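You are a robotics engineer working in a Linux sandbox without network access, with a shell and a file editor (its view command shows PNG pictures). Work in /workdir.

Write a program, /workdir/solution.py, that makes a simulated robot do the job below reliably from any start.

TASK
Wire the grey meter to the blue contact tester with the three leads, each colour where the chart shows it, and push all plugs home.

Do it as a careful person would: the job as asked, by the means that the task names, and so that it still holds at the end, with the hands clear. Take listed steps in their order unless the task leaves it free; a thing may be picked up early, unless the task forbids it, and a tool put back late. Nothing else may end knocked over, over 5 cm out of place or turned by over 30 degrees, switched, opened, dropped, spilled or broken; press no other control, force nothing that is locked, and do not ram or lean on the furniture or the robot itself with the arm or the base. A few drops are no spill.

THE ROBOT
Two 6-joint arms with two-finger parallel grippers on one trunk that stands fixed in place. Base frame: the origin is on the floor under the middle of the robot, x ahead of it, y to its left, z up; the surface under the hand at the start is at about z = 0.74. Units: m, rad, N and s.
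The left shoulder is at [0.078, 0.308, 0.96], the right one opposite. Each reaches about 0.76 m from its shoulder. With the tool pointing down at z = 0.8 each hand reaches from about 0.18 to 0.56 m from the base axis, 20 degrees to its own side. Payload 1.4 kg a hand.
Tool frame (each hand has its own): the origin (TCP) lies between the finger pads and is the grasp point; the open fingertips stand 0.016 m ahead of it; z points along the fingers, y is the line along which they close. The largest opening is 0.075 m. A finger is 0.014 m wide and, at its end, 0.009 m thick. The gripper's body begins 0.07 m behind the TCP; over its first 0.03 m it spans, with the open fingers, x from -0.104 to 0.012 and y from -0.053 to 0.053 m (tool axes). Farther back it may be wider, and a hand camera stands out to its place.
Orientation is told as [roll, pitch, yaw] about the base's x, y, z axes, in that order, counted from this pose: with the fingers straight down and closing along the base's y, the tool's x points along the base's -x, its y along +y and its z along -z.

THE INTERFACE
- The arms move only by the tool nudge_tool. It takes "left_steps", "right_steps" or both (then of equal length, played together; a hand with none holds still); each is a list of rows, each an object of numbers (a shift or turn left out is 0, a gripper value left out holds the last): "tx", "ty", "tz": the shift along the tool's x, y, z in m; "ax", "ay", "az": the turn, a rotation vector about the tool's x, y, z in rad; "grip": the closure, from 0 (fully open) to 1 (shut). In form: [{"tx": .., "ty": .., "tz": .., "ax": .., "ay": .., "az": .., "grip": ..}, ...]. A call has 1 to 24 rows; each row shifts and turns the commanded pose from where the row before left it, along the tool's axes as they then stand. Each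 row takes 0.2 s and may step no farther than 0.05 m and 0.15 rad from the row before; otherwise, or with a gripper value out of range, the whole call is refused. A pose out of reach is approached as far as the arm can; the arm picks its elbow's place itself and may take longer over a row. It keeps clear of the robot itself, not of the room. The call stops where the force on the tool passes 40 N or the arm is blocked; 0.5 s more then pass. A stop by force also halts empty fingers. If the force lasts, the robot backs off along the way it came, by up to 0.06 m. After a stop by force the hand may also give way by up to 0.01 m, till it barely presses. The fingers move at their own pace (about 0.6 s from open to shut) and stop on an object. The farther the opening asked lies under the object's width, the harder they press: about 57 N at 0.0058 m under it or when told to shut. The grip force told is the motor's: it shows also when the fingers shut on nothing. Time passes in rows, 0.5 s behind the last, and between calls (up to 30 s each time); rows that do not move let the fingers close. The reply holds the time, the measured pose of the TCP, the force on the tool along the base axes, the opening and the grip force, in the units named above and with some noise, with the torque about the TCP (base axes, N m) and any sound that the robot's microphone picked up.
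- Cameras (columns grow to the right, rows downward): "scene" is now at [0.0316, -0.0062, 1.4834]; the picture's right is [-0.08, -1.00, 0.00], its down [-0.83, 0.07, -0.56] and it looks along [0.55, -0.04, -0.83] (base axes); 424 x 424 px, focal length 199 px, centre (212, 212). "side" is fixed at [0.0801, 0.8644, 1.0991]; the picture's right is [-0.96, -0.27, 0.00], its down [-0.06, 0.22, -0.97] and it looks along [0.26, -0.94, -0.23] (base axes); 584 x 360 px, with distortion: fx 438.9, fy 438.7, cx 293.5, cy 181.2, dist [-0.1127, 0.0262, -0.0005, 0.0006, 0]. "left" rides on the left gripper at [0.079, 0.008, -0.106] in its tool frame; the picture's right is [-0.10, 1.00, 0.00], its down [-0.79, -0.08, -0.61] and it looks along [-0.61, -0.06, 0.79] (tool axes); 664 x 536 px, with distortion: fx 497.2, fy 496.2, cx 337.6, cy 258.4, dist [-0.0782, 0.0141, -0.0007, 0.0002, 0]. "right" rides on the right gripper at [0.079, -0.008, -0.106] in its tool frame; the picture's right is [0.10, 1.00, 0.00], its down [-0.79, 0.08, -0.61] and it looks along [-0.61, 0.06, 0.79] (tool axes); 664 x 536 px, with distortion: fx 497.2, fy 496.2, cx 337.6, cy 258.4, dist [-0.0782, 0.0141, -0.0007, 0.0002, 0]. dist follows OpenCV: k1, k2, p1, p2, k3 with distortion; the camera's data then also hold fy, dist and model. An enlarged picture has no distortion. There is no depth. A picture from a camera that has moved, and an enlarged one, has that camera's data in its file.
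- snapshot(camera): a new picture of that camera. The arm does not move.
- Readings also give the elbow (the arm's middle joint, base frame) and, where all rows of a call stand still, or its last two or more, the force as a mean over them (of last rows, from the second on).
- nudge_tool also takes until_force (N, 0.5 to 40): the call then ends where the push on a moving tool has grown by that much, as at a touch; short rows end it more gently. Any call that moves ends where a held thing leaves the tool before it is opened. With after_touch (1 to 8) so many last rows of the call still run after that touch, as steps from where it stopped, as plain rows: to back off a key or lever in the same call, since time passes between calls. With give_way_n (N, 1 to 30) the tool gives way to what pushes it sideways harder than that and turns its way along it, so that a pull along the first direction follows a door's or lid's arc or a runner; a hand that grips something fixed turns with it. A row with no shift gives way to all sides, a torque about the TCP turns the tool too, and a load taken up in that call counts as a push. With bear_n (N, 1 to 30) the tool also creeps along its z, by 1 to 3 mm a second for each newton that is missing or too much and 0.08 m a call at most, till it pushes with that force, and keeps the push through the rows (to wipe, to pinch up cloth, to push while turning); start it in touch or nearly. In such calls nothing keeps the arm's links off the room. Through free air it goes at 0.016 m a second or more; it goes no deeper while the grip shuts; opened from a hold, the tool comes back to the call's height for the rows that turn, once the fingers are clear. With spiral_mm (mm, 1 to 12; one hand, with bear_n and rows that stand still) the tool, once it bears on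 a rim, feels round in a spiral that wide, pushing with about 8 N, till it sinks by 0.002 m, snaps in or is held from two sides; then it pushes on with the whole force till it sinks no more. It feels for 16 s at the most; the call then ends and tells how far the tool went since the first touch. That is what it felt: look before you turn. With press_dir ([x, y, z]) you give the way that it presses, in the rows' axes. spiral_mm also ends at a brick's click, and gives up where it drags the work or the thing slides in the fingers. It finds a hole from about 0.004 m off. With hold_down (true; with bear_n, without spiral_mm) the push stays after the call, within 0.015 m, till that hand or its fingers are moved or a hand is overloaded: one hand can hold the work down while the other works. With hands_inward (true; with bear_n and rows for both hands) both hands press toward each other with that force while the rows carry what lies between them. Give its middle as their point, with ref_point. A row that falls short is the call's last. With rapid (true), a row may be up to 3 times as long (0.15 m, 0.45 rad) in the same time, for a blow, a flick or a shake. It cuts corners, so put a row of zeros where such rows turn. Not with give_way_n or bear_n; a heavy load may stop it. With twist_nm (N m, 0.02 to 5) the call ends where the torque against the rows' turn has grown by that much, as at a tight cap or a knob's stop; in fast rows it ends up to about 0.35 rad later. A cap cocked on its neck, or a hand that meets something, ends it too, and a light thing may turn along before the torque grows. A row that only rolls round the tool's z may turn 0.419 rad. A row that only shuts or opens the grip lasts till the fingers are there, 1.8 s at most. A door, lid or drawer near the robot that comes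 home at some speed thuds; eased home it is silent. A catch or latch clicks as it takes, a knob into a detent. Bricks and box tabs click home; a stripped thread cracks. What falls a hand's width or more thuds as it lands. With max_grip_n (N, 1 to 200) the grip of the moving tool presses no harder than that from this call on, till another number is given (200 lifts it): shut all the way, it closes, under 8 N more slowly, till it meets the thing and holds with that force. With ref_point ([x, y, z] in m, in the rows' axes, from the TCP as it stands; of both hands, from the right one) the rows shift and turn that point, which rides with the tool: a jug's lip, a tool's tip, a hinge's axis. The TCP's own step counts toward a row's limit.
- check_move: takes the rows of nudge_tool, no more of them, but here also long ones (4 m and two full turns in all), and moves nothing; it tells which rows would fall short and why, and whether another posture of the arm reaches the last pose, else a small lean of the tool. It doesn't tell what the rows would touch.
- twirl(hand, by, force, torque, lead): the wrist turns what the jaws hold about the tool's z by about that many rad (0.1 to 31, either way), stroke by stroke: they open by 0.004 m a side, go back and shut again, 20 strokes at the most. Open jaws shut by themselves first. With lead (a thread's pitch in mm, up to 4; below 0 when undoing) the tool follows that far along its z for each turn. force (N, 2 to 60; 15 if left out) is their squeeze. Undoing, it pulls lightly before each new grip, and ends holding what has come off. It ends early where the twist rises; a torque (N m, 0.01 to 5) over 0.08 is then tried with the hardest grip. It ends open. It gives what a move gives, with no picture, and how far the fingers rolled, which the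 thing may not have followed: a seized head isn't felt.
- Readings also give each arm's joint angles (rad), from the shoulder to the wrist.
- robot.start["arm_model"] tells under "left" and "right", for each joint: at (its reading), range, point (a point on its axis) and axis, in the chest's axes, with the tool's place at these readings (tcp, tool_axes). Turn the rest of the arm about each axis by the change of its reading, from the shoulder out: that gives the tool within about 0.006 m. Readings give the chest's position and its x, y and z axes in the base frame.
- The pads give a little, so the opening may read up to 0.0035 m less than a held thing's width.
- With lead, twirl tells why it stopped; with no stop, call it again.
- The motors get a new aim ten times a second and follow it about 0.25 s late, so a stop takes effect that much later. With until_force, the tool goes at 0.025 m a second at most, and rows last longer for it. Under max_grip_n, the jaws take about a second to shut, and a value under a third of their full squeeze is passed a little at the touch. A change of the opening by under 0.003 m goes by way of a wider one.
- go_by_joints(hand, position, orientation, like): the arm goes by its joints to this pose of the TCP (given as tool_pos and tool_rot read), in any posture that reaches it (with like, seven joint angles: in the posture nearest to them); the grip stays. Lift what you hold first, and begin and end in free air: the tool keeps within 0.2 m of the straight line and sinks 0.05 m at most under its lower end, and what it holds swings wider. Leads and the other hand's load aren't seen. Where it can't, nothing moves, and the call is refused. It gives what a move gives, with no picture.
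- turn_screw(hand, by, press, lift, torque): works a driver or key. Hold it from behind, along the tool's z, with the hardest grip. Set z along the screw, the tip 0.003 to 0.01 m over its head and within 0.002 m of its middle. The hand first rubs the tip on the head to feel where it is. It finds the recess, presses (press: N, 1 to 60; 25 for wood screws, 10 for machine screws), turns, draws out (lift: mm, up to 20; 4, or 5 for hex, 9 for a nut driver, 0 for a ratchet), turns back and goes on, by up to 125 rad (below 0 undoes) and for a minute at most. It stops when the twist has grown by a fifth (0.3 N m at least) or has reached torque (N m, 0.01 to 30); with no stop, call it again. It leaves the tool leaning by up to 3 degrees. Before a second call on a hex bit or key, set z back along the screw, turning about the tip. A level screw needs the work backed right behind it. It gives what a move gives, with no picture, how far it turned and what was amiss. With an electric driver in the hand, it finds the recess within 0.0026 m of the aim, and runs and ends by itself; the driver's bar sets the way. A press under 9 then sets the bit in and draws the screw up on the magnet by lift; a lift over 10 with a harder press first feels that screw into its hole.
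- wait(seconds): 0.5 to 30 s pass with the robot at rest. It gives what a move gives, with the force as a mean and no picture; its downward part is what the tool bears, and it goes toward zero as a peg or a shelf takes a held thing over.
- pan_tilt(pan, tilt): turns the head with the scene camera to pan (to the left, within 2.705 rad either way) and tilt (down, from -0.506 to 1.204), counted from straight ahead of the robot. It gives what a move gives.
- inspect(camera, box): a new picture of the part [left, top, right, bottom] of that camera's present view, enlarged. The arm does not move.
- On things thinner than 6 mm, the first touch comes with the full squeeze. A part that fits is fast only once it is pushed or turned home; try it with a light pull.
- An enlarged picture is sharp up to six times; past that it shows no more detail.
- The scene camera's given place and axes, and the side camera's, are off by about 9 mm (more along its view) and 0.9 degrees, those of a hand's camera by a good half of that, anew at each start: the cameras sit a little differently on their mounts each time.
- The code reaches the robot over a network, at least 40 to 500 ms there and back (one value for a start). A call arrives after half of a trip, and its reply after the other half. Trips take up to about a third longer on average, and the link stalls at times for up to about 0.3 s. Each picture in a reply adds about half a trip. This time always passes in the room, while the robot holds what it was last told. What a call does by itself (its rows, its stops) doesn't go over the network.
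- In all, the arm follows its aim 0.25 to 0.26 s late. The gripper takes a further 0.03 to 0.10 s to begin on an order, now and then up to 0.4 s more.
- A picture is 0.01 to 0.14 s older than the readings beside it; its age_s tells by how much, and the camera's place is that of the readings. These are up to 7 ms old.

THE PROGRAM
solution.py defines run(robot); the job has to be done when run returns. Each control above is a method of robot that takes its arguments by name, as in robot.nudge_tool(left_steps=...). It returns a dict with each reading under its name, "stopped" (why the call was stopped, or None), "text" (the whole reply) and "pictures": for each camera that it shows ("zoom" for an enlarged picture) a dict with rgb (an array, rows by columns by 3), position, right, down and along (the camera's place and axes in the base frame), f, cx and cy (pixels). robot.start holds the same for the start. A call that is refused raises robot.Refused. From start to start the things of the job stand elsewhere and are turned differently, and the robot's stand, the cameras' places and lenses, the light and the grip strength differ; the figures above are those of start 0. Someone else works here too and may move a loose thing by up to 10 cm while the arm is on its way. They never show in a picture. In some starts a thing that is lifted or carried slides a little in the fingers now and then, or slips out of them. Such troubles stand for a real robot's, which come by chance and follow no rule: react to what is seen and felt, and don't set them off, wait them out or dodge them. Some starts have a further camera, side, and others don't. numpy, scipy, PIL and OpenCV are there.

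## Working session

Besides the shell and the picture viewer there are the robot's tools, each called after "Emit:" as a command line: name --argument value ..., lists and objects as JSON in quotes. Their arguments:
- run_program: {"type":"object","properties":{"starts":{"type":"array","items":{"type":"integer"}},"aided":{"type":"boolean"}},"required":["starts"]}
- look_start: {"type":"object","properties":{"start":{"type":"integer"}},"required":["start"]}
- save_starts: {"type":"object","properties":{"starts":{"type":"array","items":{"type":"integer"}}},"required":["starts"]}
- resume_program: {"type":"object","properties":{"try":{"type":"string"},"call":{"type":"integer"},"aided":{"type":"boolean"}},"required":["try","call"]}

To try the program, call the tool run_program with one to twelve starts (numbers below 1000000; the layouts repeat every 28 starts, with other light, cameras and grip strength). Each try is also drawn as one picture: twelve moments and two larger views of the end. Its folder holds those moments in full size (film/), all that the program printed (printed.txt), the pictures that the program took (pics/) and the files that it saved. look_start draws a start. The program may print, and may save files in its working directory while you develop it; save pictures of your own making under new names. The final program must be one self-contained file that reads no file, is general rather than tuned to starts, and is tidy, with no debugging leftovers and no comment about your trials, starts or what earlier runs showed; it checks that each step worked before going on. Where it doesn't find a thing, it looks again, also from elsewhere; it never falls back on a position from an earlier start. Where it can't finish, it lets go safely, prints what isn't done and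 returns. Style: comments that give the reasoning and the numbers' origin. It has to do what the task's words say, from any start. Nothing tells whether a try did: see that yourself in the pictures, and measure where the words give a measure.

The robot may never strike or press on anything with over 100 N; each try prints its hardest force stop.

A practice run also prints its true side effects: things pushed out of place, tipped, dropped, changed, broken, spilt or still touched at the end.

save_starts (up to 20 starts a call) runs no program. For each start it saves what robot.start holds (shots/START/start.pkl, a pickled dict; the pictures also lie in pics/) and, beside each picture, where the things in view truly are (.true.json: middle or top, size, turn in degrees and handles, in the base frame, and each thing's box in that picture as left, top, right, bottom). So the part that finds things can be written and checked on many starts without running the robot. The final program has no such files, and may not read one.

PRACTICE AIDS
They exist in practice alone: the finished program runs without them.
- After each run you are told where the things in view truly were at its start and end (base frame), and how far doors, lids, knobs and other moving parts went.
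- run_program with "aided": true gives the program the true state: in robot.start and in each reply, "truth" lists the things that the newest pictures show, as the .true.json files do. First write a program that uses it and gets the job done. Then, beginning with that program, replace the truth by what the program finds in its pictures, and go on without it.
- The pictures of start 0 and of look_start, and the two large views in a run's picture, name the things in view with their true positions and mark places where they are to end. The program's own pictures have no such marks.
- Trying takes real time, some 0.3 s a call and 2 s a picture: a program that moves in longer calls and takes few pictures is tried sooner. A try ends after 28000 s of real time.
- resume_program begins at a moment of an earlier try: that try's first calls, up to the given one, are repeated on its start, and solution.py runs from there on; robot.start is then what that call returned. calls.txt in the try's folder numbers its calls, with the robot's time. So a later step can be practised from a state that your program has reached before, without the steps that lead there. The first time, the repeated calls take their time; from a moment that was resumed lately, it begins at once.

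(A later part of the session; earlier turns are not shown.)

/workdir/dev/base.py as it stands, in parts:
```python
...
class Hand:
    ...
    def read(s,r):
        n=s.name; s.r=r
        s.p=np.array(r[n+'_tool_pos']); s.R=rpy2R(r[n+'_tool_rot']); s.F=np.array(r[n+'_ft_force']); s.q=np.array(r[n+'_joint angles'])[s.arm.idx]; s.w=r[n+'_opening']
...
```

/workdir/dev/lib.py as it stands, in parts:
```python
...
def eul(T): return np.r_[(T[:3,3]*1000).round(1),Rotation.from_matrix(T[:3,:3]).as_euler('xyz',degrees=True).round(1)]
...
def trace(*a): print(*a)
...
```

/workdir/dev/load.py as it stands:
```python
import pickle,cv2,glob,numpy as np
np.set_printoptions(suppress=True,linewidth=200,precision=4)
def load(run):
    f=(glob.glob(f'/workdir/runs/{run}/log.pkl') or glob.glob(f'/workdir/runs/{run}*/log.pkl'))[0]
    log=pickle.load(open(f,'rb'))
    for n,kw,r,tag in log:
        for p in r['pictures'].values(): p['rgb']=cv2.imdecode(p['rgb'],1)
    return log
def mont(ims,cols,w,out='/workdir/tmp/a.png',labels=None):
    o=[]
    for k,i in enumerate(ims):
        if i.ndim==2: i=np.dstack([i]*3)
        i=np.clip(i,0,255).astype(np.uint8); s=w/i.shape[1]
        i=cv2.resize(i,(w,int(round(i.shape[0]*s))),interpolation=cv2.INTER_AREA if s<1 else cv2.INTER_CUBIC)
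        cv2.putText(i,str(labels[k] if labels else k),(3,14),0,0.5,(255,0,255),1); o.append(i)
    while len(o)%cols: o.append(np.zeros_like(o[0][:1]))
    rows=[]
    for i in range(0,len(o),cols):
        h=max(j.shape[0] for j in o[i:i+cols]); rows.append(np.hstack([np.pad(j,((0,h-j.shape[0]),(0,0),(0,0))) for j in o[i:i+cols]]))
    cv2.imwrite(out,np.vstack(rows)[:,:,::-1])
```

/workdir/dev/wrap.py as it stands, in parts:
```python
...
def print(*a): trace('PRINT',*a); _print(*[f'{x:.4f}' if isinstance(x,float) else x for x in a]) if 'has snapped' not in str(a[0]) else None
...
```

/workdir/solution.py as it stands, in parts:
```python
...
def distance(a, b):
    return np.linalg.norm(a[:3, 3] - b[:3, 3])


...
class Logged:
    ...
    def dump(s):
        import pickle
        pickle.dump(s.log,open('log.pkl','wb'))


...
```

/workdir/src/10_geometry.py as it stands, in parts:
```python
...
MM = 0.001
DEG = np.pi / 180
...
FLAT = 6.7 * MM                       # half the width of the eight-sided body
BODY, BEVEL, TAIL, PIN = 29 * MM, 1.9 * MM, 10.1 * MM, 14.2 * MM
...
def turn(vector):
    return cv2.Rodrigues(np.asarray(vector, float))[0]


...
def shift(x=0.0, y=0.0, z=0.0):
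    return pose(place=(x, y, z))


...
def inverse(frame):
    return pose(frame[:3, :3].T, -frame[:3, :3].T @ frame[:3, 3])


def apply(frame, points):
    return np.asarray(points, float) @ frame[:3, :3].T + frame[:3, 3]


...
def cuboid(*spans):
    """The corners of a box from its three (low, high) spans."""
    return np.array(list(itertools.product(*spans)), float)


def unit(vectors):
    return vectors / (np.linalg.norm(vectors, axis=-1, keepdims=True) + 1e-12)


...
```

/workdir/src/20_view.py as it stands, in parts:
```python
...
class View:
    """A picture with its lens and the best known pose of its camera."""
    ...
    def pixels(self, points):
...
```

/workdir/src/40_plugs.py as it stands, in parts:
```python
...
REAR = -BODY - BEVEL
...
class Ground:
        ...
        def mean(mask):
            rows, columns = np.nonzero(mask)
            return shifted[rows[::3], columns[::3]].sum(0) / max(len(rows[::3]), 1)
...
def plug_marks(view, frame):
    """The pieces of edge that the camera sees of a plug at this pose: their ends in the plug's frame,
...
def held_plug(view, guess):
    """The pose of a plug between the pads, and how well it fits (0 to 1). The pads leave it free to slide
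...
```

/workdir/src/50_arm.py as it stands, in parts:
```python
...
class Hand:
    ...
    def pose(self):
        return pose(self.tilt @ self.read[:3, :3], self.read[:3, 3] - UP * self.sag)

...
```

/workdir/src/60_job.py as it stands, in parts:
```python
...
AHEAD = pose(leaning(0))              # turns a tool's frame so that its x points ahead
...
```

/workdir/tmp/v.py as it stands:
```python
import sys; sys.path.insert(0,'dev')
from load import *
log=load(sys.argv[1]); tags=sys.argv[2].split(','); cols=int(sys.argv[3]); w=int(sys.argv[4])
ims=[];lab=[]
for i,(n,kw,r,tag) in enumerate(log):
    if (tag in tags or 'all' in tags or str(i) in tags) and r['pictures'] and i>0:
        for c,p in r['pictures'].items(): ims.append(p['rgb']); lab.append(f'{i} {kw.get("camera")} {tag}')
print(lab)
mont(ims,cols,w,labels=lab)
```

```bash
cd /workdir && cat > tmp/t.py <<'E'
import sys,re
run=sys.argv[1]; a=int(sys.argv[2]) if len(sys.argv)>2 else 0; b=int(sys.argv[3]) if len(sys.argv)>3 else 10**6
skip=sys.argv[4].split(',') if len(sys.argv)>4 else ['seated','face','relax','held']
P=[]
def flush():
    if P: print(f'[{P[0][0]}] pushes {len(P)}: from {P[0][2]} to {P[-1][2]} F {P[-1][1]} {P[-1][3]}'); P.clear()
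for l in open(f'/workdir/runs/{run}/trace.txt'):
    l=re.sub(r'np\.float\d+\(([^)]*)\)',r'\1',l.rstrip()); l=re.sub(r' +',' ',l).replace('[ ','[').replace("'","").replace('.0,',',').replace('.0)',')')
    m=re.match(r'\[(\d+)\] (\w+)',l)
    if not m or not a<=int(m[1])<=b: continue
    if m[2]=='push' and 'allpush' not in skip:
        q=re.match(r'\[(\d+)\] push (\S+) (\[.*?\]) (.*)',l); P.append(q.groups()); continue
    flush()
    if m[2] not in skip: print(l[:250])
flush()
E
python3 tmp/t.py 015_start2 140
```

```text
[158] pushes 14: from [-14.5 -0. -0. ] to [-2.7 0.6 1.8] F 9.50 [-8.3 0.5 0.1] snap
[173] PRINT The yellow plug has snapped into the meters socket 2.
[179] loose [(red, 0.99, 479, -331, -10), (red, 0.95, 572, 260, -10)]
[179] JOB (red, tester, 1) right [479.1 -331. 746.7 0. 0. -10. ] plug 0.89
[181] see red [479.1 -333.8 742.9 -3.9 -1. -10.3] 0.93
[184] see red [478.8 -329.8 745.3 -0.8 0.3 -9.2] 0.93
[184] plan plug 0.89 0.00 [-34.5 0. 9.1 180. 40. 180. ]
[194] grip 0.90 11.80 [-2.3 -0.3 3.9]
[213] pushes 13: from [-13.9 -1.4 0.5] to [-1. -2.4 1.6] F 8.00 [-11.4 -2.7 2.1] snap
[227] PRINT The red plug has snapped into the testers socket 2.
[232] loose [(red, 0.95, 573, 259, -10)]
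[232] JOB (red, meter, 0) left [573.1 259. 746.7 0. 0. -10. ] plug 0.89
[234] see red [567.3 251.7 743.4 -2.3 -1.4 -9.7] 0.91
[237] see red [568.4 251.2 741.3 -1. 0.2 -9.7] 0.92
[237] plan plug 0.89 0.00 [-34.2 0. 8.6 180. 45. 180. ]
[249] grip 1.44 12.00 [-2.1 0.9 3.4]
[265] pushes 9: from [-13.4 0.6 1.1] to [-0.4 1.9 0.9] F 5.00 [-9.8 1.7 5.3] snap
[275] PRINT The red plug has snapped into the meters socket 1.
[280] loose [(black, 0.86, 567, 206, -50)]
[280] JOB (black, meter, 3) left [567.2 206.4 746.7 0. 0. -50. ] plug 2.52
[284] see black [548.7 213.9 752.9 2.7 5. -55.3] 0.69
[287] see black [559.2 196.7 742.7 -6.3 0.1 -53.5] 0.77
[287] plan plug 1.34 0.00 [-34.2 0. 8.6 180. 45. 180. ]
[287] PRINT Trying again: the fingers have no room at the black plug.
[291] loose [(black, 0.87, 567, 206, -50)]
[291] JOB (black, meter, 3) left [567.2 206.4 746.7 0. 0. -50. ] plug 5.52
[295] see black [548.8 215. 753.8 2.8 4.9 -55.1] 0.69
[298] see black [560.6 191.9 740.8 -0.4 -1. -53.3] 0.68
[298] plan plug 4.30 0.00 [-34.2 0. 8.6 180. 45. 180. ]
[298] PRINT Trying again: the fingers have no room at the black plug.
[302] loose [(black, 0.86, 567, 206, -50)]
[302] JOB (black, meter, 3) left [567.2 206.4 746.7 0. 0. -50. ] drag 8.20
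[319] drag -2.59 3.10 [506.4 256.6 755.1 -180. 45. 150. ] [419.8 306.6 760.1 -180. 45. 150. ]
[326] loose []
[338] JOB (black, meter, 3) left [275.7 23.6 746.7 0. 0. -130. ] plug 0.89
[344] PRINT Trying again: the hands camera does not show the black plug.
[349] loose [(black, 0.86, 480, 257, -50)]
[349] JOB (black, meter, 3) left [480.2 257.4 746.7 0. 0. -50. ] plug 0.89
[351] see black [471.9 248.3 744.4 -3.8 -0.5 -51.6] 0.92
[354] see black [473.2 249.5 742.5 -1.4 0.6 -51.8] 0.92
[354] plan plug 0.89 0.00 [-34.2 0. 8.6 180. 45. 180. ]
[367] grip 2.55 12.00 [-2. -0.2 3.3]
[388] pushes 12: from [-13. -0.2 1.6] to [-7.6 0.5 1. ] F 17.00 [-17.3 -2.4 5.8]
[409] regrip 0.10 [-41.7 0.3 8.9 -180. 40.3 -180. ]
[410] pushes 2: from [0.1 -1.8 5.3] to [8.1 -1.7 7.8] F 2.00 [-0.9 0.7 -0.3]
[416] regrip 0.00 [-44.7 0.3 8.9 -180. 40.3 -180. ]
[418] PRINT Trying again: the black plug does not go home.
[425] loose [(black, 0.86, 504, 23, 40)]
[425] JOB (black, meter, 3) left [504. 22.9 746.7 0. 0. 40. ] plug 4.84
[428] see black [456.5 -10.8 752.2 4.9 2. -125.4] 0.32
[428] PRINT Trying again: the hands camera does not show the black plug.
[432] loose [(black, 0.86, 504, 23, 40)]
[432] JOB (black, meter, 3) left [504. 22.9 746.7 0. 0. 40. ] carry 7.20
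[435] see black [491.7 26.2 749.5 4.3 5.8 40.7] 0.71
[438] PRINT Trying again: the hands camera does not show the black plug.
[443] loose [(black, 0.86, 504, 23, 40)]
[443] JOB (black, meter, 3) left [504. 22.9 746.7 0. 0. 40. ] plug 7.84
[446] see black [466.3 -16.2 747.8 2. 0.7 -105.6] 0.34
[446] PRINT Trying again: the hands camera does not show the black plug.
[450] loose [(black, 0.63, 672, -42, 0)]
[452] JOB (black, meter, 3) right [493.4 25.4 746.7 0. 0. 50. ] drag 9.18
[473] drag 3.21 2.00 [446.6 52.3 755.1 -180. 45. -100. ] [366.3 167. 760.1 -180. 45. -100. ]
[473] PRINT Trying again: the fingers did not get the black lead alone.
[479] loose [(black, 0.81, 493, 21, 30)]
[479] JOB (black, meter, 3) left [493.4 20.8 746.7 0. 0. 30. ] plug 7.57
[482] see black [479.5 105.6 739.2 2.3 -3.7 73.8] 0.36
[482] see black [474. -7.6 755.1 -3.9 -0.2 -45.4] 0.28
[482] PRINT Trying again: the hands camera does not show the black plug.
[487] loose [(black, 0.81, 493, 21, 30), (black, 0.63, 675, -42, 0)]
[487] JOB (black, meter, 3) left [493.4 20.8 746.7 0. 0. 30. ] carry 9.24
[489] see black [483.8 26.8 750.1 3.5 1.6 37.4] 0.70
[492] see black [490. 20.7 748.1 -3.4 11.4 25.4] 0.80
[492] plan carry 9.10 0.00 [-16.5 0. 9.1 180. -8. -0. ]
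[507] grip 1.10 12.10 [-0.7 -2. 7.3]
[533] loose [(black, 0.92, 431, -21, 0), (black, 0.62, 672, -42, 0)]
[533] JOB (black, meter, 3) left [431.4 -21.4 746.7 0. 0. 0. ] plug 0.89
[536] see black [428.3 -19.7 748.8 -8.7 1.9 2.8] 0.87
[538] see black [437.4 -22.6 745.9 9.8 -2. 3.6] 0.82
[538] plan plug 0.89 0.00 [-34.2 0. 8.6 180. 45. 180. ]
[554] grip 0.75 12.70 [-1.5 0.5 2.8]
[573] pushes 16: from [-12.9 -0.7 2.8] to [3.1 0.9 1.2] F 9.50 [-9.1 1.8 -1.3] snap
[590] PRINT The black plug has snapped into the meters socket 4.
[595] loose []
```

```bash
cd /workdir && python3 tmp/t.py 015_start20 0 560 seated,face,relax,held,see
```

```text
[31] loose [(black, 0.91, 484, -188, -50), (black, 0.77, 245, -559, 120), (red, 0.96, 732, -242, -50), (red, 0.91, 264, -601, -50), (yellow, 0.98, 264, -451, -30), (yellow, 0.91, 565, -56, -30)]
[31] JOB (black, meter, 3) right [484.5 -187.7 746.7 0. 0. -50. ] plug 0.89
[36] plan plug 0.89 0.00 [-34.2 0. 8.6 180. 45. 180. ]
[40] grip 8.78 11.70 [-6.3 2. 11.7]
[53] pushes 4: from [-17.2 -0.2 0.2] to [-15.8 -1. -0.6] F 6.50 [-16.2 -2.9 9.2]
[70] pushes 8: from [-16.9 -1.3 0.1] to [-2.9 -1.5 1.6] F 8.00 [-14.1 -3.7 5.2] snap
[79] PRINT The black plug has snapped into the meters socket 4.
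[84] loose [(black, 0.77, 245, -559, 120), (black, 0.6, 269, -609, -70), (red, 0.97, 732, -242, -50), (red, 0.91, 264, -601, -50), (yellow, 0.98, 264, -451, -30), (yellow, 0.9, 565, -56, -30)]
[84] JOB (yellow, meter, 1) right [564.7 -55.9 746.7 0. 0. -30. ] plug 0.89
[88] plan plug 0.89 0.00 [-34.2 0. 8.6 180. 45. 180. ]
[104] grip 1.66 11.80 [-2.8 -2. 1.7]
[121] pushes 11: from [-15.4 -0.4 0.5] to [-5.1 -1.4 0.4] F 5.00 [-11.5 -2.7 5.6] snap
[133] PRINT The yellow plug has snapped into the meters socket 2.
[139] loose [(black, 0.77, 246, -560, 120), (black, 0.61, 269, -609, -70), (red, 0.96, 732, -242, -50), (red, 0.91, 264, -602, -50), (yellow, 0.99, 264, -452, -30)]
[139] JOB (yellow, tester, 3) right [263.7 -451.9 746.7 0. 0. -30. ] carry 9.60
[144] plan plug 6.42 40.00 [-29. 0. 12.8 180. 18. 180. ]
[153] grip 1.54 11.70 [0.5 -0.4 0.2]
[158] PRINT Trying again: the yellow plug cannot go in as it is held.
[173] loose [(red, 0.98, 258, -598, -60), (red, 0.97, 732, -242, -50), (yellow, 0.86, 357, -364, -10)]
[173] JOB (yellow, tester, 3) right [357.4 -364.2 746.7 0. 0. -10. ] plug 3.28
[178] plan plug 3.01 0.00 [-29. 0. 12.8 180. 18. 180. ]
[191] grip -0.75 11.90 [-0.4 1.1 -0.2]
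[211] pushes 8: from [-18.7 0.4 -1.1] to [-15.7 0. 0.5] F 9.50 [-12.7 0.5 1.7]
[235] pushes 7: from [-18.9 0.4 -1.5] to [-15.6 -0.5 0.4] F 9.50 [-16.1 -0.4 -3.3]
[259] pushes 8: from [-18.6 0.3 -2.3] to [-15.6 -0.1 0.9] F 9.50 [-14.9 -0.6 -1.9]
[274] pushes 2: from [-23.4 -0.3 0.4] to [-22.9 -0.3 0.4] F 3.50 [-14.5 -3.8 31.4]
[280] STOP stopped in row 1 (right hand): the force on the tool passed its limit at 48 N (the readings are from after the stop); the commanded pose is now the measured one [-2.5 0.4 15.6]
[281] PRINT Trying again: the right arm was stopped (stopped in row 1 (right hand): the force on the tool passed its limit at 48 N (the readings are from after the stop); the commanded pose is now the measured one).
[294] loose [(black, 0.67, 240, -559, 120), (red, 0.99, 250, -586, -40), (red, 0.91, 735, -239, -30), (yellow, 0.97, 196, -594, -70)]
[294] JOB (yellow, tester, 3) right [196.1 -594.3 746.7 0. 0. -70. ] plug 4.07
[300] plan plug 3.28 0.00 [-29. 0. 12.5 180. 12. 180. ]
[314] grip 0.96 12.50 [0.3 0.4 0.1]
[334] pushes 8: from [-12.8 0.5 1.1] to [-5.3 -0.1 0.9] F 6.50 [-8.2 0.4 5.2]
[349] regrip 12.00 [-40.4 -0.3 12.2 -180. 17.9 180. ]
[350] pushes 8: from [-4.6 -0. 0.1] to [3. 0.3 2.3] F 11.00 [-12.2 -0.5 -1.1] snap
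[359] PRINT The yellow plug has snapped into the testers socket 4.
[364] loose [(black, 0.63, 239, -559, 120), (red, 0.99, 250, -586, -40), (red, 0.91, 733, -238, -30)]
[364] JOB (red, meter, 0) right [732.7 -237.9 746.7 0. 0. -30. ] plug 2.55
[370] plan plug 4.14 30.00 [-34.2 0. 8.6 180. 45. 180. ]
[382] grip 1.46 12.00 [1.8 1.1 2.5]
[384] PRINT Trying again: no free way for the right arm.
[400] loose [(black, 0.64, 239, -559, 120), (red, 0.99, 250, -586, -40), (red, 0.94, 586, -147, -40)]
[400] JOB (red, meter, 0) right [586.3 -147. 746.7 0. 0. -40. ] plug 0.89
[405] plan plug 0.94 0.00 [-34.2 0. 8.6 180. 45. 180. ]
[417] grip 2.01 11.80 [-0.7 2.6 5.6]
[433] pushes 13: from [-14.8 -0.6 0.9] to [-2.1 -2. 1.1] F 6.50 [-8.8 -2.4 2.7] snap
[447] PRINT The red plug has snapped into the meters socket 1.
[453] loose [(red, 0.96, 250, -585, -30)]
[453] JOB (red, tester, 1) right [249.7 -584.9 746.7 0. 0. -30. ] drag 8.44
[472] drag -2.02 3.40 [172.3 -560.8 755.1 180. 45. 160. ] [146.6 -530.2 760.1 180. 45. 160. ]
[481] loose [(red, 0.99, 228, -554, -20)]
[481] JOB (red, tester, 1) right [227.8 -553.6 746.7 0. 0. -20. ] plug 1.43
[487] plan plug 1.23 0.00 [-34.5 0. 9.1 180. 40. 180. ]
[492] grip 3.64 11.80 [-0.3 -0.2 0.4]
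[515] pushes 17: from [-14.5 -0.9 1. ] to [-2. -1.1 -0.7] F 17.00 [-20.4 -4.1 1.1]
[538] regrip 11.90 [-40.3 -0.3 10.3 -180. 43.5 -180. ]
[539] pushes 6: from [-1.8 -0.6 -0.2] to [2.2 -1.4 0.9] F 8.00 [-9.8 -0.4 0.9] snap
[546] PRINT The red plug has snapped into the testers socket 2.
[552] loose []
[555] JOB (black, tester, 0) right [222.9 -449.6 746.7 0. 0. -150. ] plug 4.38
```

```bash
cd /workdir && python3 tmp/t.py 015_start2 366 420 allpush,seated; python3 tmp/v.py 015_start2 284,287,369,386,387,428,435,438 4 460
```

```text
[367] grip 2.55 12.00 [-2. -0.2 3.3]
[369] held [6.5 -0.4 5.3 0. -4.5 -0. ] [-40.2 0.4 9.1 180. 40.5 180. ] 0.61 0.00
[373] face [4.4 3.5 3.5 0.2 -0.3 -0.2]
[374] held [2.3 -0.1 -2.9 -0. 4.5 -0. ] [-40.9 0.5 8.3 180. 45. 180. ] 0.56 0.00
[376] face [-0.7 0.1 -0.5 -0.1 0. -0.2]
[382] held [3.4 -0.1 2. 0. -4.7 0. ] [-41.1 0.5 9.4 -180. 40.3 -180. ] 0.54 0.00
[383] face [-0.6 -0.5 0.5 -0.1 -0.1 -0. ]
[388] push 2 [-13. -0.2 1.6] [-2.1 0. 0.5]
[389] push 2.00 [-12.5 -0.3 -0.2] [-5. 2.1 1. ]
[390] push 3.50 [-11.9 -0.5 -1.4] [-2.7 -1.8 1. ]
[391] push 5.00 [-11.4 -0.2 -1.1] [-6.1 0.5 -0.7]
[392] push 6.50 [-11. -0.5 -0.6] [-8. 0.2 -0.4]
[393] push 8.00 [-10.6 -0.4 -0.3] [-9. 1.6 -1. ]
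[394] push 9.50 [-10. -0.1 0.4] [-8. -0.6 -0.8]
[395] push 11.00 [-9.5 0.2 0.5] [-10.1 -2. 0.3]
[396] push 12.50 [-8.7 0.2 0.7] [-10.4 -3.1 -1.3]
[397] push 14.00 [-8.4 0.3 0.3] [-16.9 2.7 2.1]
[398] push 15.50 [-8.1 0.4 1. ] [-15.8 -1.9 2.3]
[399] push 17.00 [-7.6 0.5 1. ] [-17.3 -2.4 5.8]
[400] relax [-12.6 -0.2 -3.8] [-3.7 1.5 0.4]
[409] regrip 0.10 [-41.7 0.3 8.9 -180. 40.3 -180. ]
[410] push 2 [0.1 -1.8 5.3] [1.4 -1.4 -0.1]
[411] push 2.00 [8.1 -1.7 7.8] [-0.9 0.7 -0.3]
[412] relax [8.3 -0.7 1.6] [-2.3 2.3 0.3]
[416] regrip 0.00 [-44.7 0.3 8.9 -180. 40.3 -180. ]
[417] relax [9.5 0.3 0.5] [-0.2 0. -0.4]
[418] PRINT Trying again: the black plug does not go home.
['284 left see_plug', '287 left see_plug', '369 left check_held', '428 left see_plug', '435 left see_plug', '438 left see_plug']
```

View /workdir/tmp/a.png

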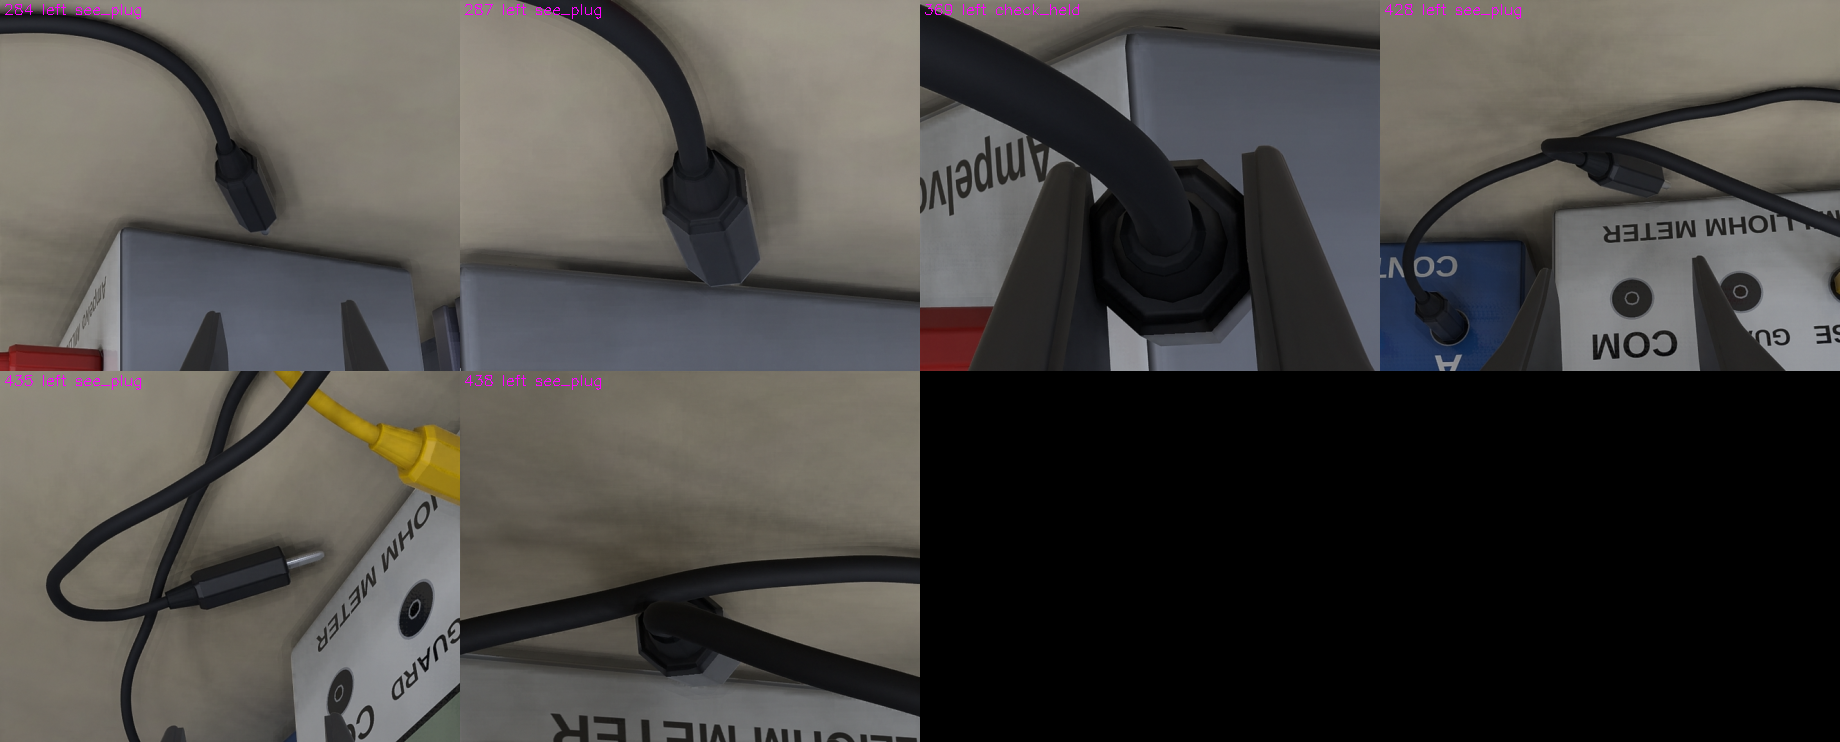

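```bash
cd /workdir && cat > tmp/h2.py <<'E'
exec(open('/workdir/dev/lib.py').read())
ims=[];lab=[]
for spec in sys.argv[1:]:
    run,ids=spec.split(':'); log=load(run)
    for i in map(int,ids.split(',')):
        n,kw,r,tag=log[i]; st=r['state']; v=View(list(r['pictures'].values())[0],st['frame'])
        guess=st['pose']@st['held']; plug,fit=held_plug(v,guess)
        im=np.ascontiguousarray(np.clip((np.log(v.rgb+6)-np.log(12))/np.log(180/12)*255,0,255).astype(np.uint8))
        pieces,*_=plug_marks(v,plug)
        for a,b in pieces:
            p=v.pixels(apply(plug,(a+b)/2)); cv2.circle(im,tuple(np.round(p*8).astype(int)),14,(0,255,0),-1,cv2.LINE_AA,3)
        c=v.pixels(apply(plug,[-22*MM,0,0])).astype(int)
        ims.append(np.pad(im,((200,200),(200,200),(0,0)))[c[1]:c[1]+400,c[0]+20:c[0]+380]); lab.append(f'{i} {eul(inverse(plug)@st["pose"])[[0,1,2,4]]} {fit:.2f}')
mont(ims,4,450,labels=lab)
E
python3 tmp/h2.py 015_start2:369,374,382,556 014_start14:110,115,121,175
```

```text
(no output)
```

View /workdir/tmp/a.png

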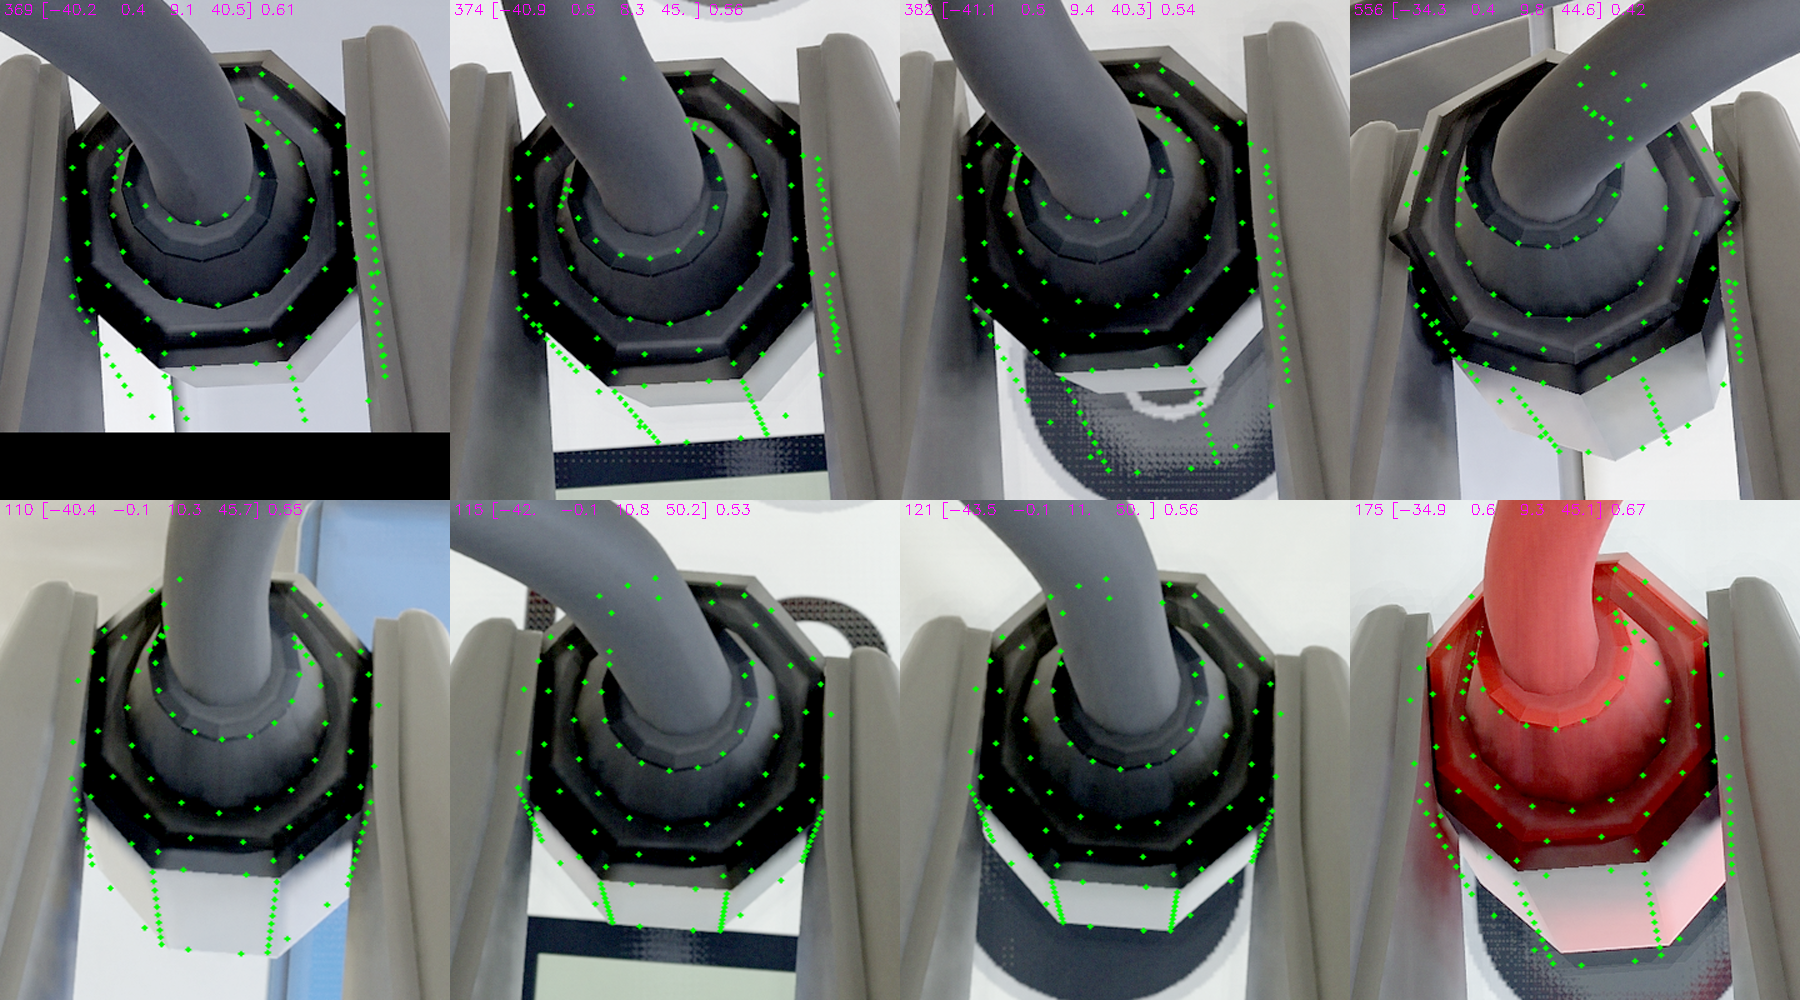

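```bash
cd /workdir && grep -l spiral runs/*/solution.py; cat > tmp/hcache.py <<'E'
exec(open('/workdir/dev/lib.py').read())
import os
D=pickle.load(open('tmp/held.pkl','rb')) if os.path.exists('tmp/held.pkl') else {}
for run in sys.argv[1:]:
    log=pickle.load(open(f'runs/{run}/log.pkl','rb'))
    for i,(n,kw,r,tag) in enumerate(log):
        if tag=='check_held' and r['state']['held'] is not None: D[run,i]=(list(r['pictures'].values())[0],r['state'])
pickle.dump(D,open('tmp/held.pkl','wb')); print(len(D))
E
python3 tmp/hcache.py 014_start14 015_start14 015_start2 015_start3 015_start20
cat > tmp/hfit.py <<'E'
def plug_marks2(view, frame):
    return plug_marks(view, frame)
def held_plug(view, guess, dbg=None):
    pixel = distance(guess, view.frame) / view.focal[0]
    light = np.log(view.rgb + 12)
    slopes = np.gradient(cv2.GaussianBlur(light, (0, 0), 1.2) - cv2.GaussianBlur(light, (0, 0), 0.3 * MM / pixel), axis=(0, 1))
    edges = ((slopes[1] + 1j * slopes[0]) ** 2).sum(2)
    edges /= np.abs(edges) + 3 * (0.15 * pixel / MM) ** 2
    return edges
E
cat > tmp/h3.py <<'E'
exec(open('/workdir/dev/lib.py').read()); exec(open('tmp/hfit.py').read())
D=pickle.load(open('tmp/held.pkl','rb')); ims=[]
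for k in [('015_start2',374),('014_start14',175),('014_start14',45),('015_start20',[i for r,i in D if r=='015_start20'][2])]:
    p,st=D[k]; p=dict(p,rgb=cv2.imdecode(p['rgb'],1)); v=View(p,st['frame']); g=st['pose']@st['held']
    e=held_plug(v,g); c=v.pixels(apply(g,[-22*MM,0,0])).astype(int)
    hsv=np.dstack([(np.angle(e)/np.pi*90)%180,np.full(e.shape,255),np.abs(e)*255]).astype(np.uint8)
    for im in (np.clip((np.log(v.rgb+6)-np.log(12))/np.log(220/12)*255,0,255),cv2.cvtColor(hsv,cv2.COLOR_HSV2RGB)):
        ims.append(np.pad(im,((200,200),(200,200),(0,0)))[c[1]+20:c[1]+380,c[0]+40:c[0]+360])
mont(ims[::2]+ims[1::2],4,480)
E
python3 tmp/h3.py
```

```text
101
```

View /workdir/tmp/a.png

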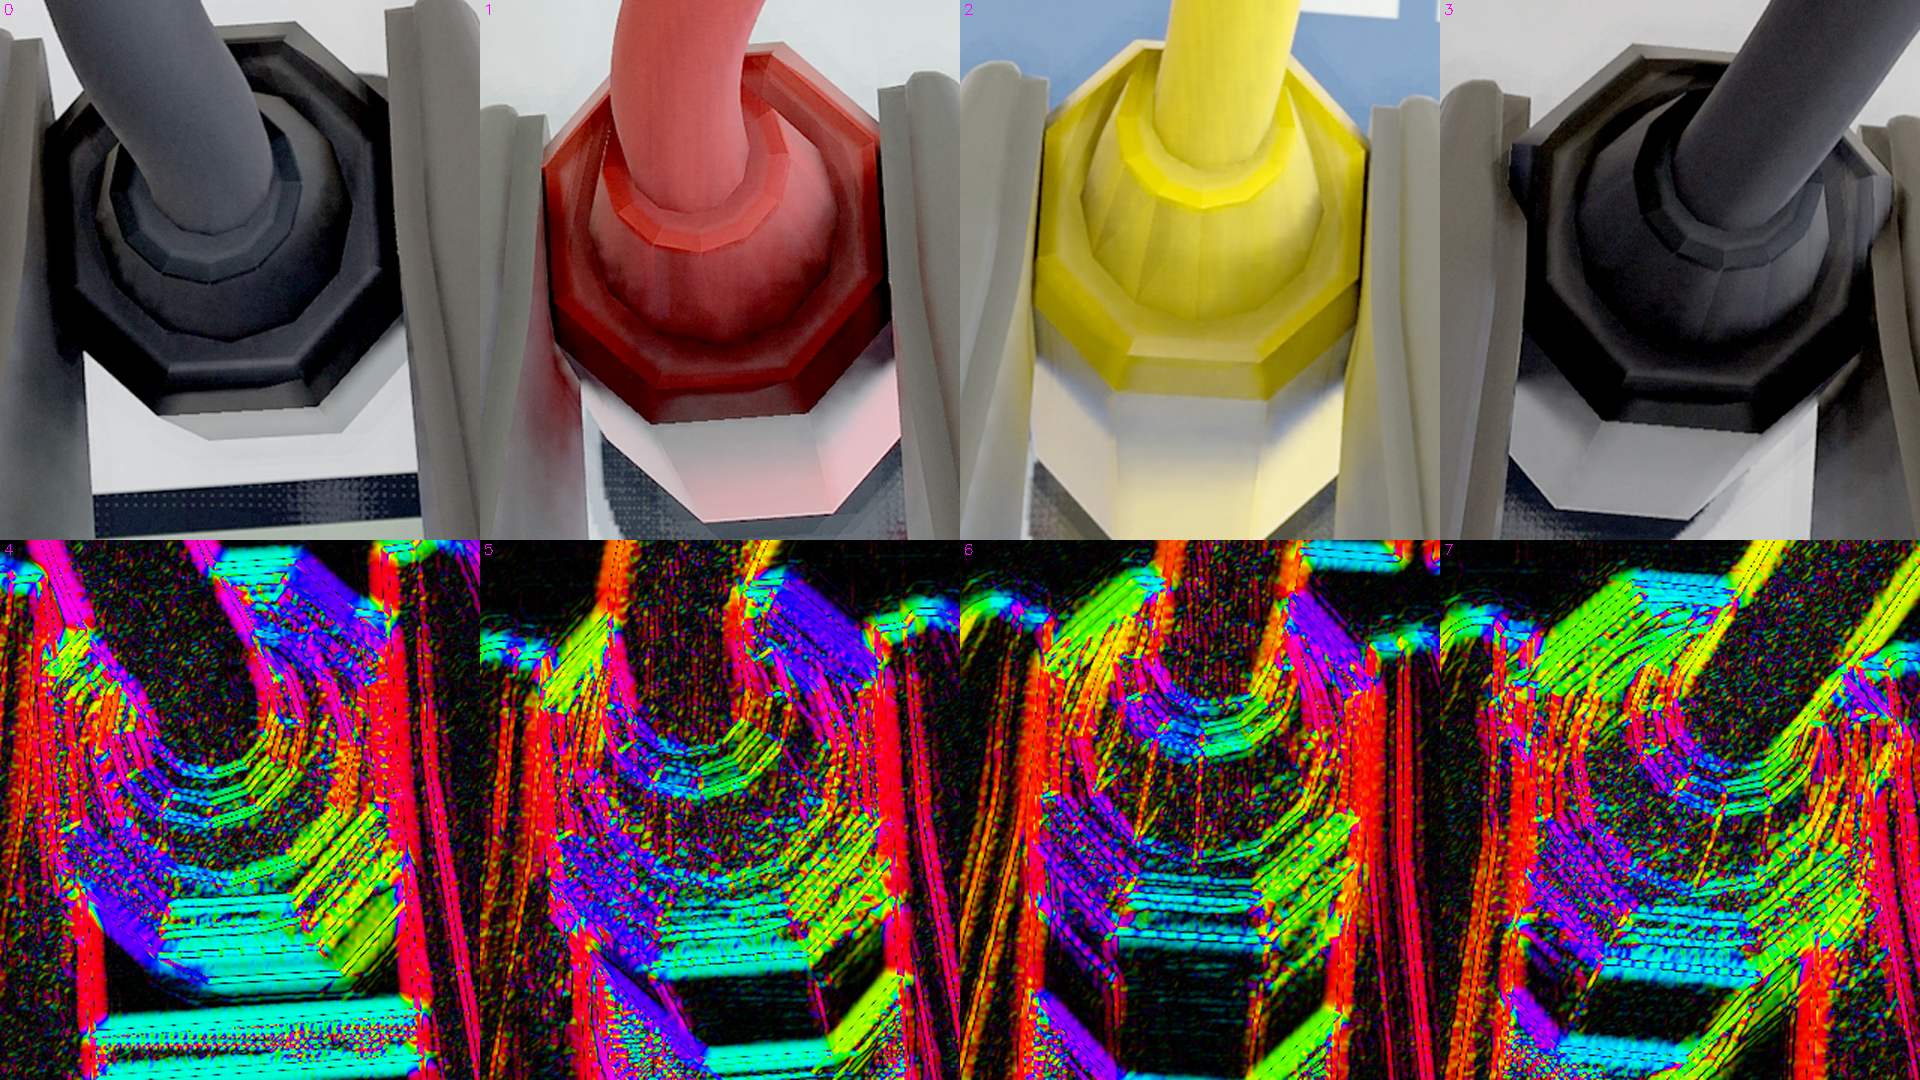

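```bash
cd /workdir && cat > tmp/hfit.py <<'E'
def thin_edges(view):
    """The picture's edges, one pixel wide, as complex numbers: twice their direction, so that dark-to-light
    and light-to-dark are the same, and up to 1 long. A step of 12 % counts half."""
    light = cv2.GaussianBlur(np.log(view.rgb + 12), (0, 0), 1.4)
    down, right = np.gradient(light, axis=(0, 1))
    edges = ((right + 1j * down) ** 2).mean(2)
    ridge = cv2.Canny(*(np.int16(slope * 1e4) for slope in (right, down)), 60, 100, L2gradient=True) > 0
    return ridge * edges / (np.abs(edges) + (0.12 / 4.5) ** 2)

def held_plug(view, guess, dbg=None):
    pixel = distance(guess, view.frame) / view.focal[0]
    edges = thin_edges(view)
    def steps(span, step):
        return np.arange(-span, span + step / 2, step)
    rear = guess @ shift(REAR)
    for front, blur, turns, moves in (
            (False, 0.17, (np.arange(-15, 23, 7.5), steps(24, 8), [0]), (steps(9, 3), steps(1, 0.25), steps(7, 0.25))),
            (False, 0.10, (steps(4, 2), steps(6, 3), [0]), (steps(3, 1), steps(0.24, 0.12), steps(0.36, 0.12))),
            (True, 0.15, ([0], steps(21, 0.6), steps(3, 1)), ([0], steps(0.1, 0.1), steps(0.4, 0.1))),
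            (True, 0.08, (steps(2, 1), steps(0.6, 0.3), steps(0.8, 0.4)), (steps(2, 0.5), steps(0.1, 0.05), steps(0.15, 0.05)))):
        sigma = blur * MM / pixel
        field = cv2.GaussianBlur(np.dstack([edges.real, edges.imag]).astype(np.float32), (0, 0), sigma) * sigma * 2.5
        sight = unit(rear[:3, 3] - view.frame[:3, 3])
        across = unit(np.cross(sight, rear[:3, 1]))
        moves = cuboid(*moves) * MM @ [sight, np.cross(across, sight), across]
        best = (-np.inf, None, 0.0)
        for roll, pitch, yaw in cuboid(*turns) * DEG:
            frame = pose(turn(guess[:3, 1] * pitch + guess[:3, 2] * yaw) @ rear[:3, :3] @ turn([roll, 0, 0]), rear[:3, 3]) @ shift(-REAR)
            pieces, normals, lengths, _ = plug_marks(view, frame)
            middles = apply(frame, pieces.mean(1))
            lengths = lengths * (np.abs((middles - rear[:3, 3]) @ guess[:3, 1]) < FLAT - 0.8 * MM)
            if not front: lengths = lengths * (np.abs(pieces[..., 0].mean(1) - REAR) < BEVEL + 0.1 * MM)
            keep = lengths > 0
            middles, normals, lengths = middles[keep], normals[keep], lengths[keep]
            spots = view.pixels(middles + moves[:, None]).astype(np.float32)
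            seen = cv2.remap(field, spots, None, cv2.INTER_LINEAR) @ [1, 1j]
            scores = (np.clip((seen * (normals @ [1, -1j]) ** 2).real, 0, 1) - 0.25) @ lengths
            if scores.max() > best[0]:
                best = scores.max(), shift(*moves[scores.argmax()]) @ frame, scores.max() / lengths.sum() + 0.25
        rear = best[1] @ shift(REAR)
    return best[1:]
E
cat > tmp/h4.py <<'E'
exec(open('/workdir/dev/lib.py').read()); exec(open('tmp/hfit.py').read())
D=pickle.load(open('tmp/held.pkl','rb')); ims=[]; lab=[]
keys=[(a.split(':')[0],int(i)) for a in sys.argv[1:] for i in a.split(':')[1].split(',')]
for k in keys:
    p,st=D[k]; p=dict(p,rgb=cv2.imdecode(p['rgb'],1)); v=View(p,st['frame']); g=st['pose']@st['held']
    t=time.time(); plug,fit=held_plug(v,g); t=time.time()-t
    c=v.pixels(apply(plug,[-20*MM,0,0])).astype(int)
    im=np.ascontiguousarray(np.clip((np.log(v.rgb+6)-np.log(12))/np.log(220/12)*255,0,255).astype(np.uint8))
    e=np.abs(thin_edges(v))[...,None]; im=(im*(1-0.6*e)+0.6*e*np.array([0,200,255])).astype(np.uint8)
    for a,b in plug_marks(v,plug)[0]:
        p=v.pixels(apply(plug,(a+b)/2)); cv2.circle(im,tuple(np.round(p*8).astype(int)),14,(0,255,0),-1,cv2.LINE_AA,3)
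    ims.append(np.pad(im,((220,220),(200,200),(0,0)))[c[1]:c[1]+420,c[0]+20:c[0]+380]); lab.append(f'{k[1]} {eul(inverse(plug)@st["pose"]@AHEAD)} {fit:.2f}'); print(lab[-1],round(t,1))
mont(ims,4,470,labels=lab)
E
python3 tmp/h4.py 015_start2:369,374,382,556 014_start14:110,115,121,175
```

```text
369 [-41.1   0.4   9.3  -1.2 -40.3   1.7] 0.50 3.0
374 [-41.2   0.4   9.2  -2.6 -41.    3.7] 0.48 2.8
382 [-40.4   0.6   9.4  -1.4 -39.2   0.7] 0.47 3.1
556 [-32.9   3.3   7.9 -37.2 -52.   32.6] 0.40 2.6
110 [-36.4  -0.    9.6  -0.1 -45.7  -0.9] 0.49 3.3
115 [-41.8   0.5  11.6  -0.2 -46.7  -2.9] 0.42 3.2
121 [-39.8  -0.6  12.3   0.4 -42.2   1.7] 0.48 3.2
175 [-34.5   0.5   9.4  -1.4 -45.9   0.6] 0.49 2.9
```

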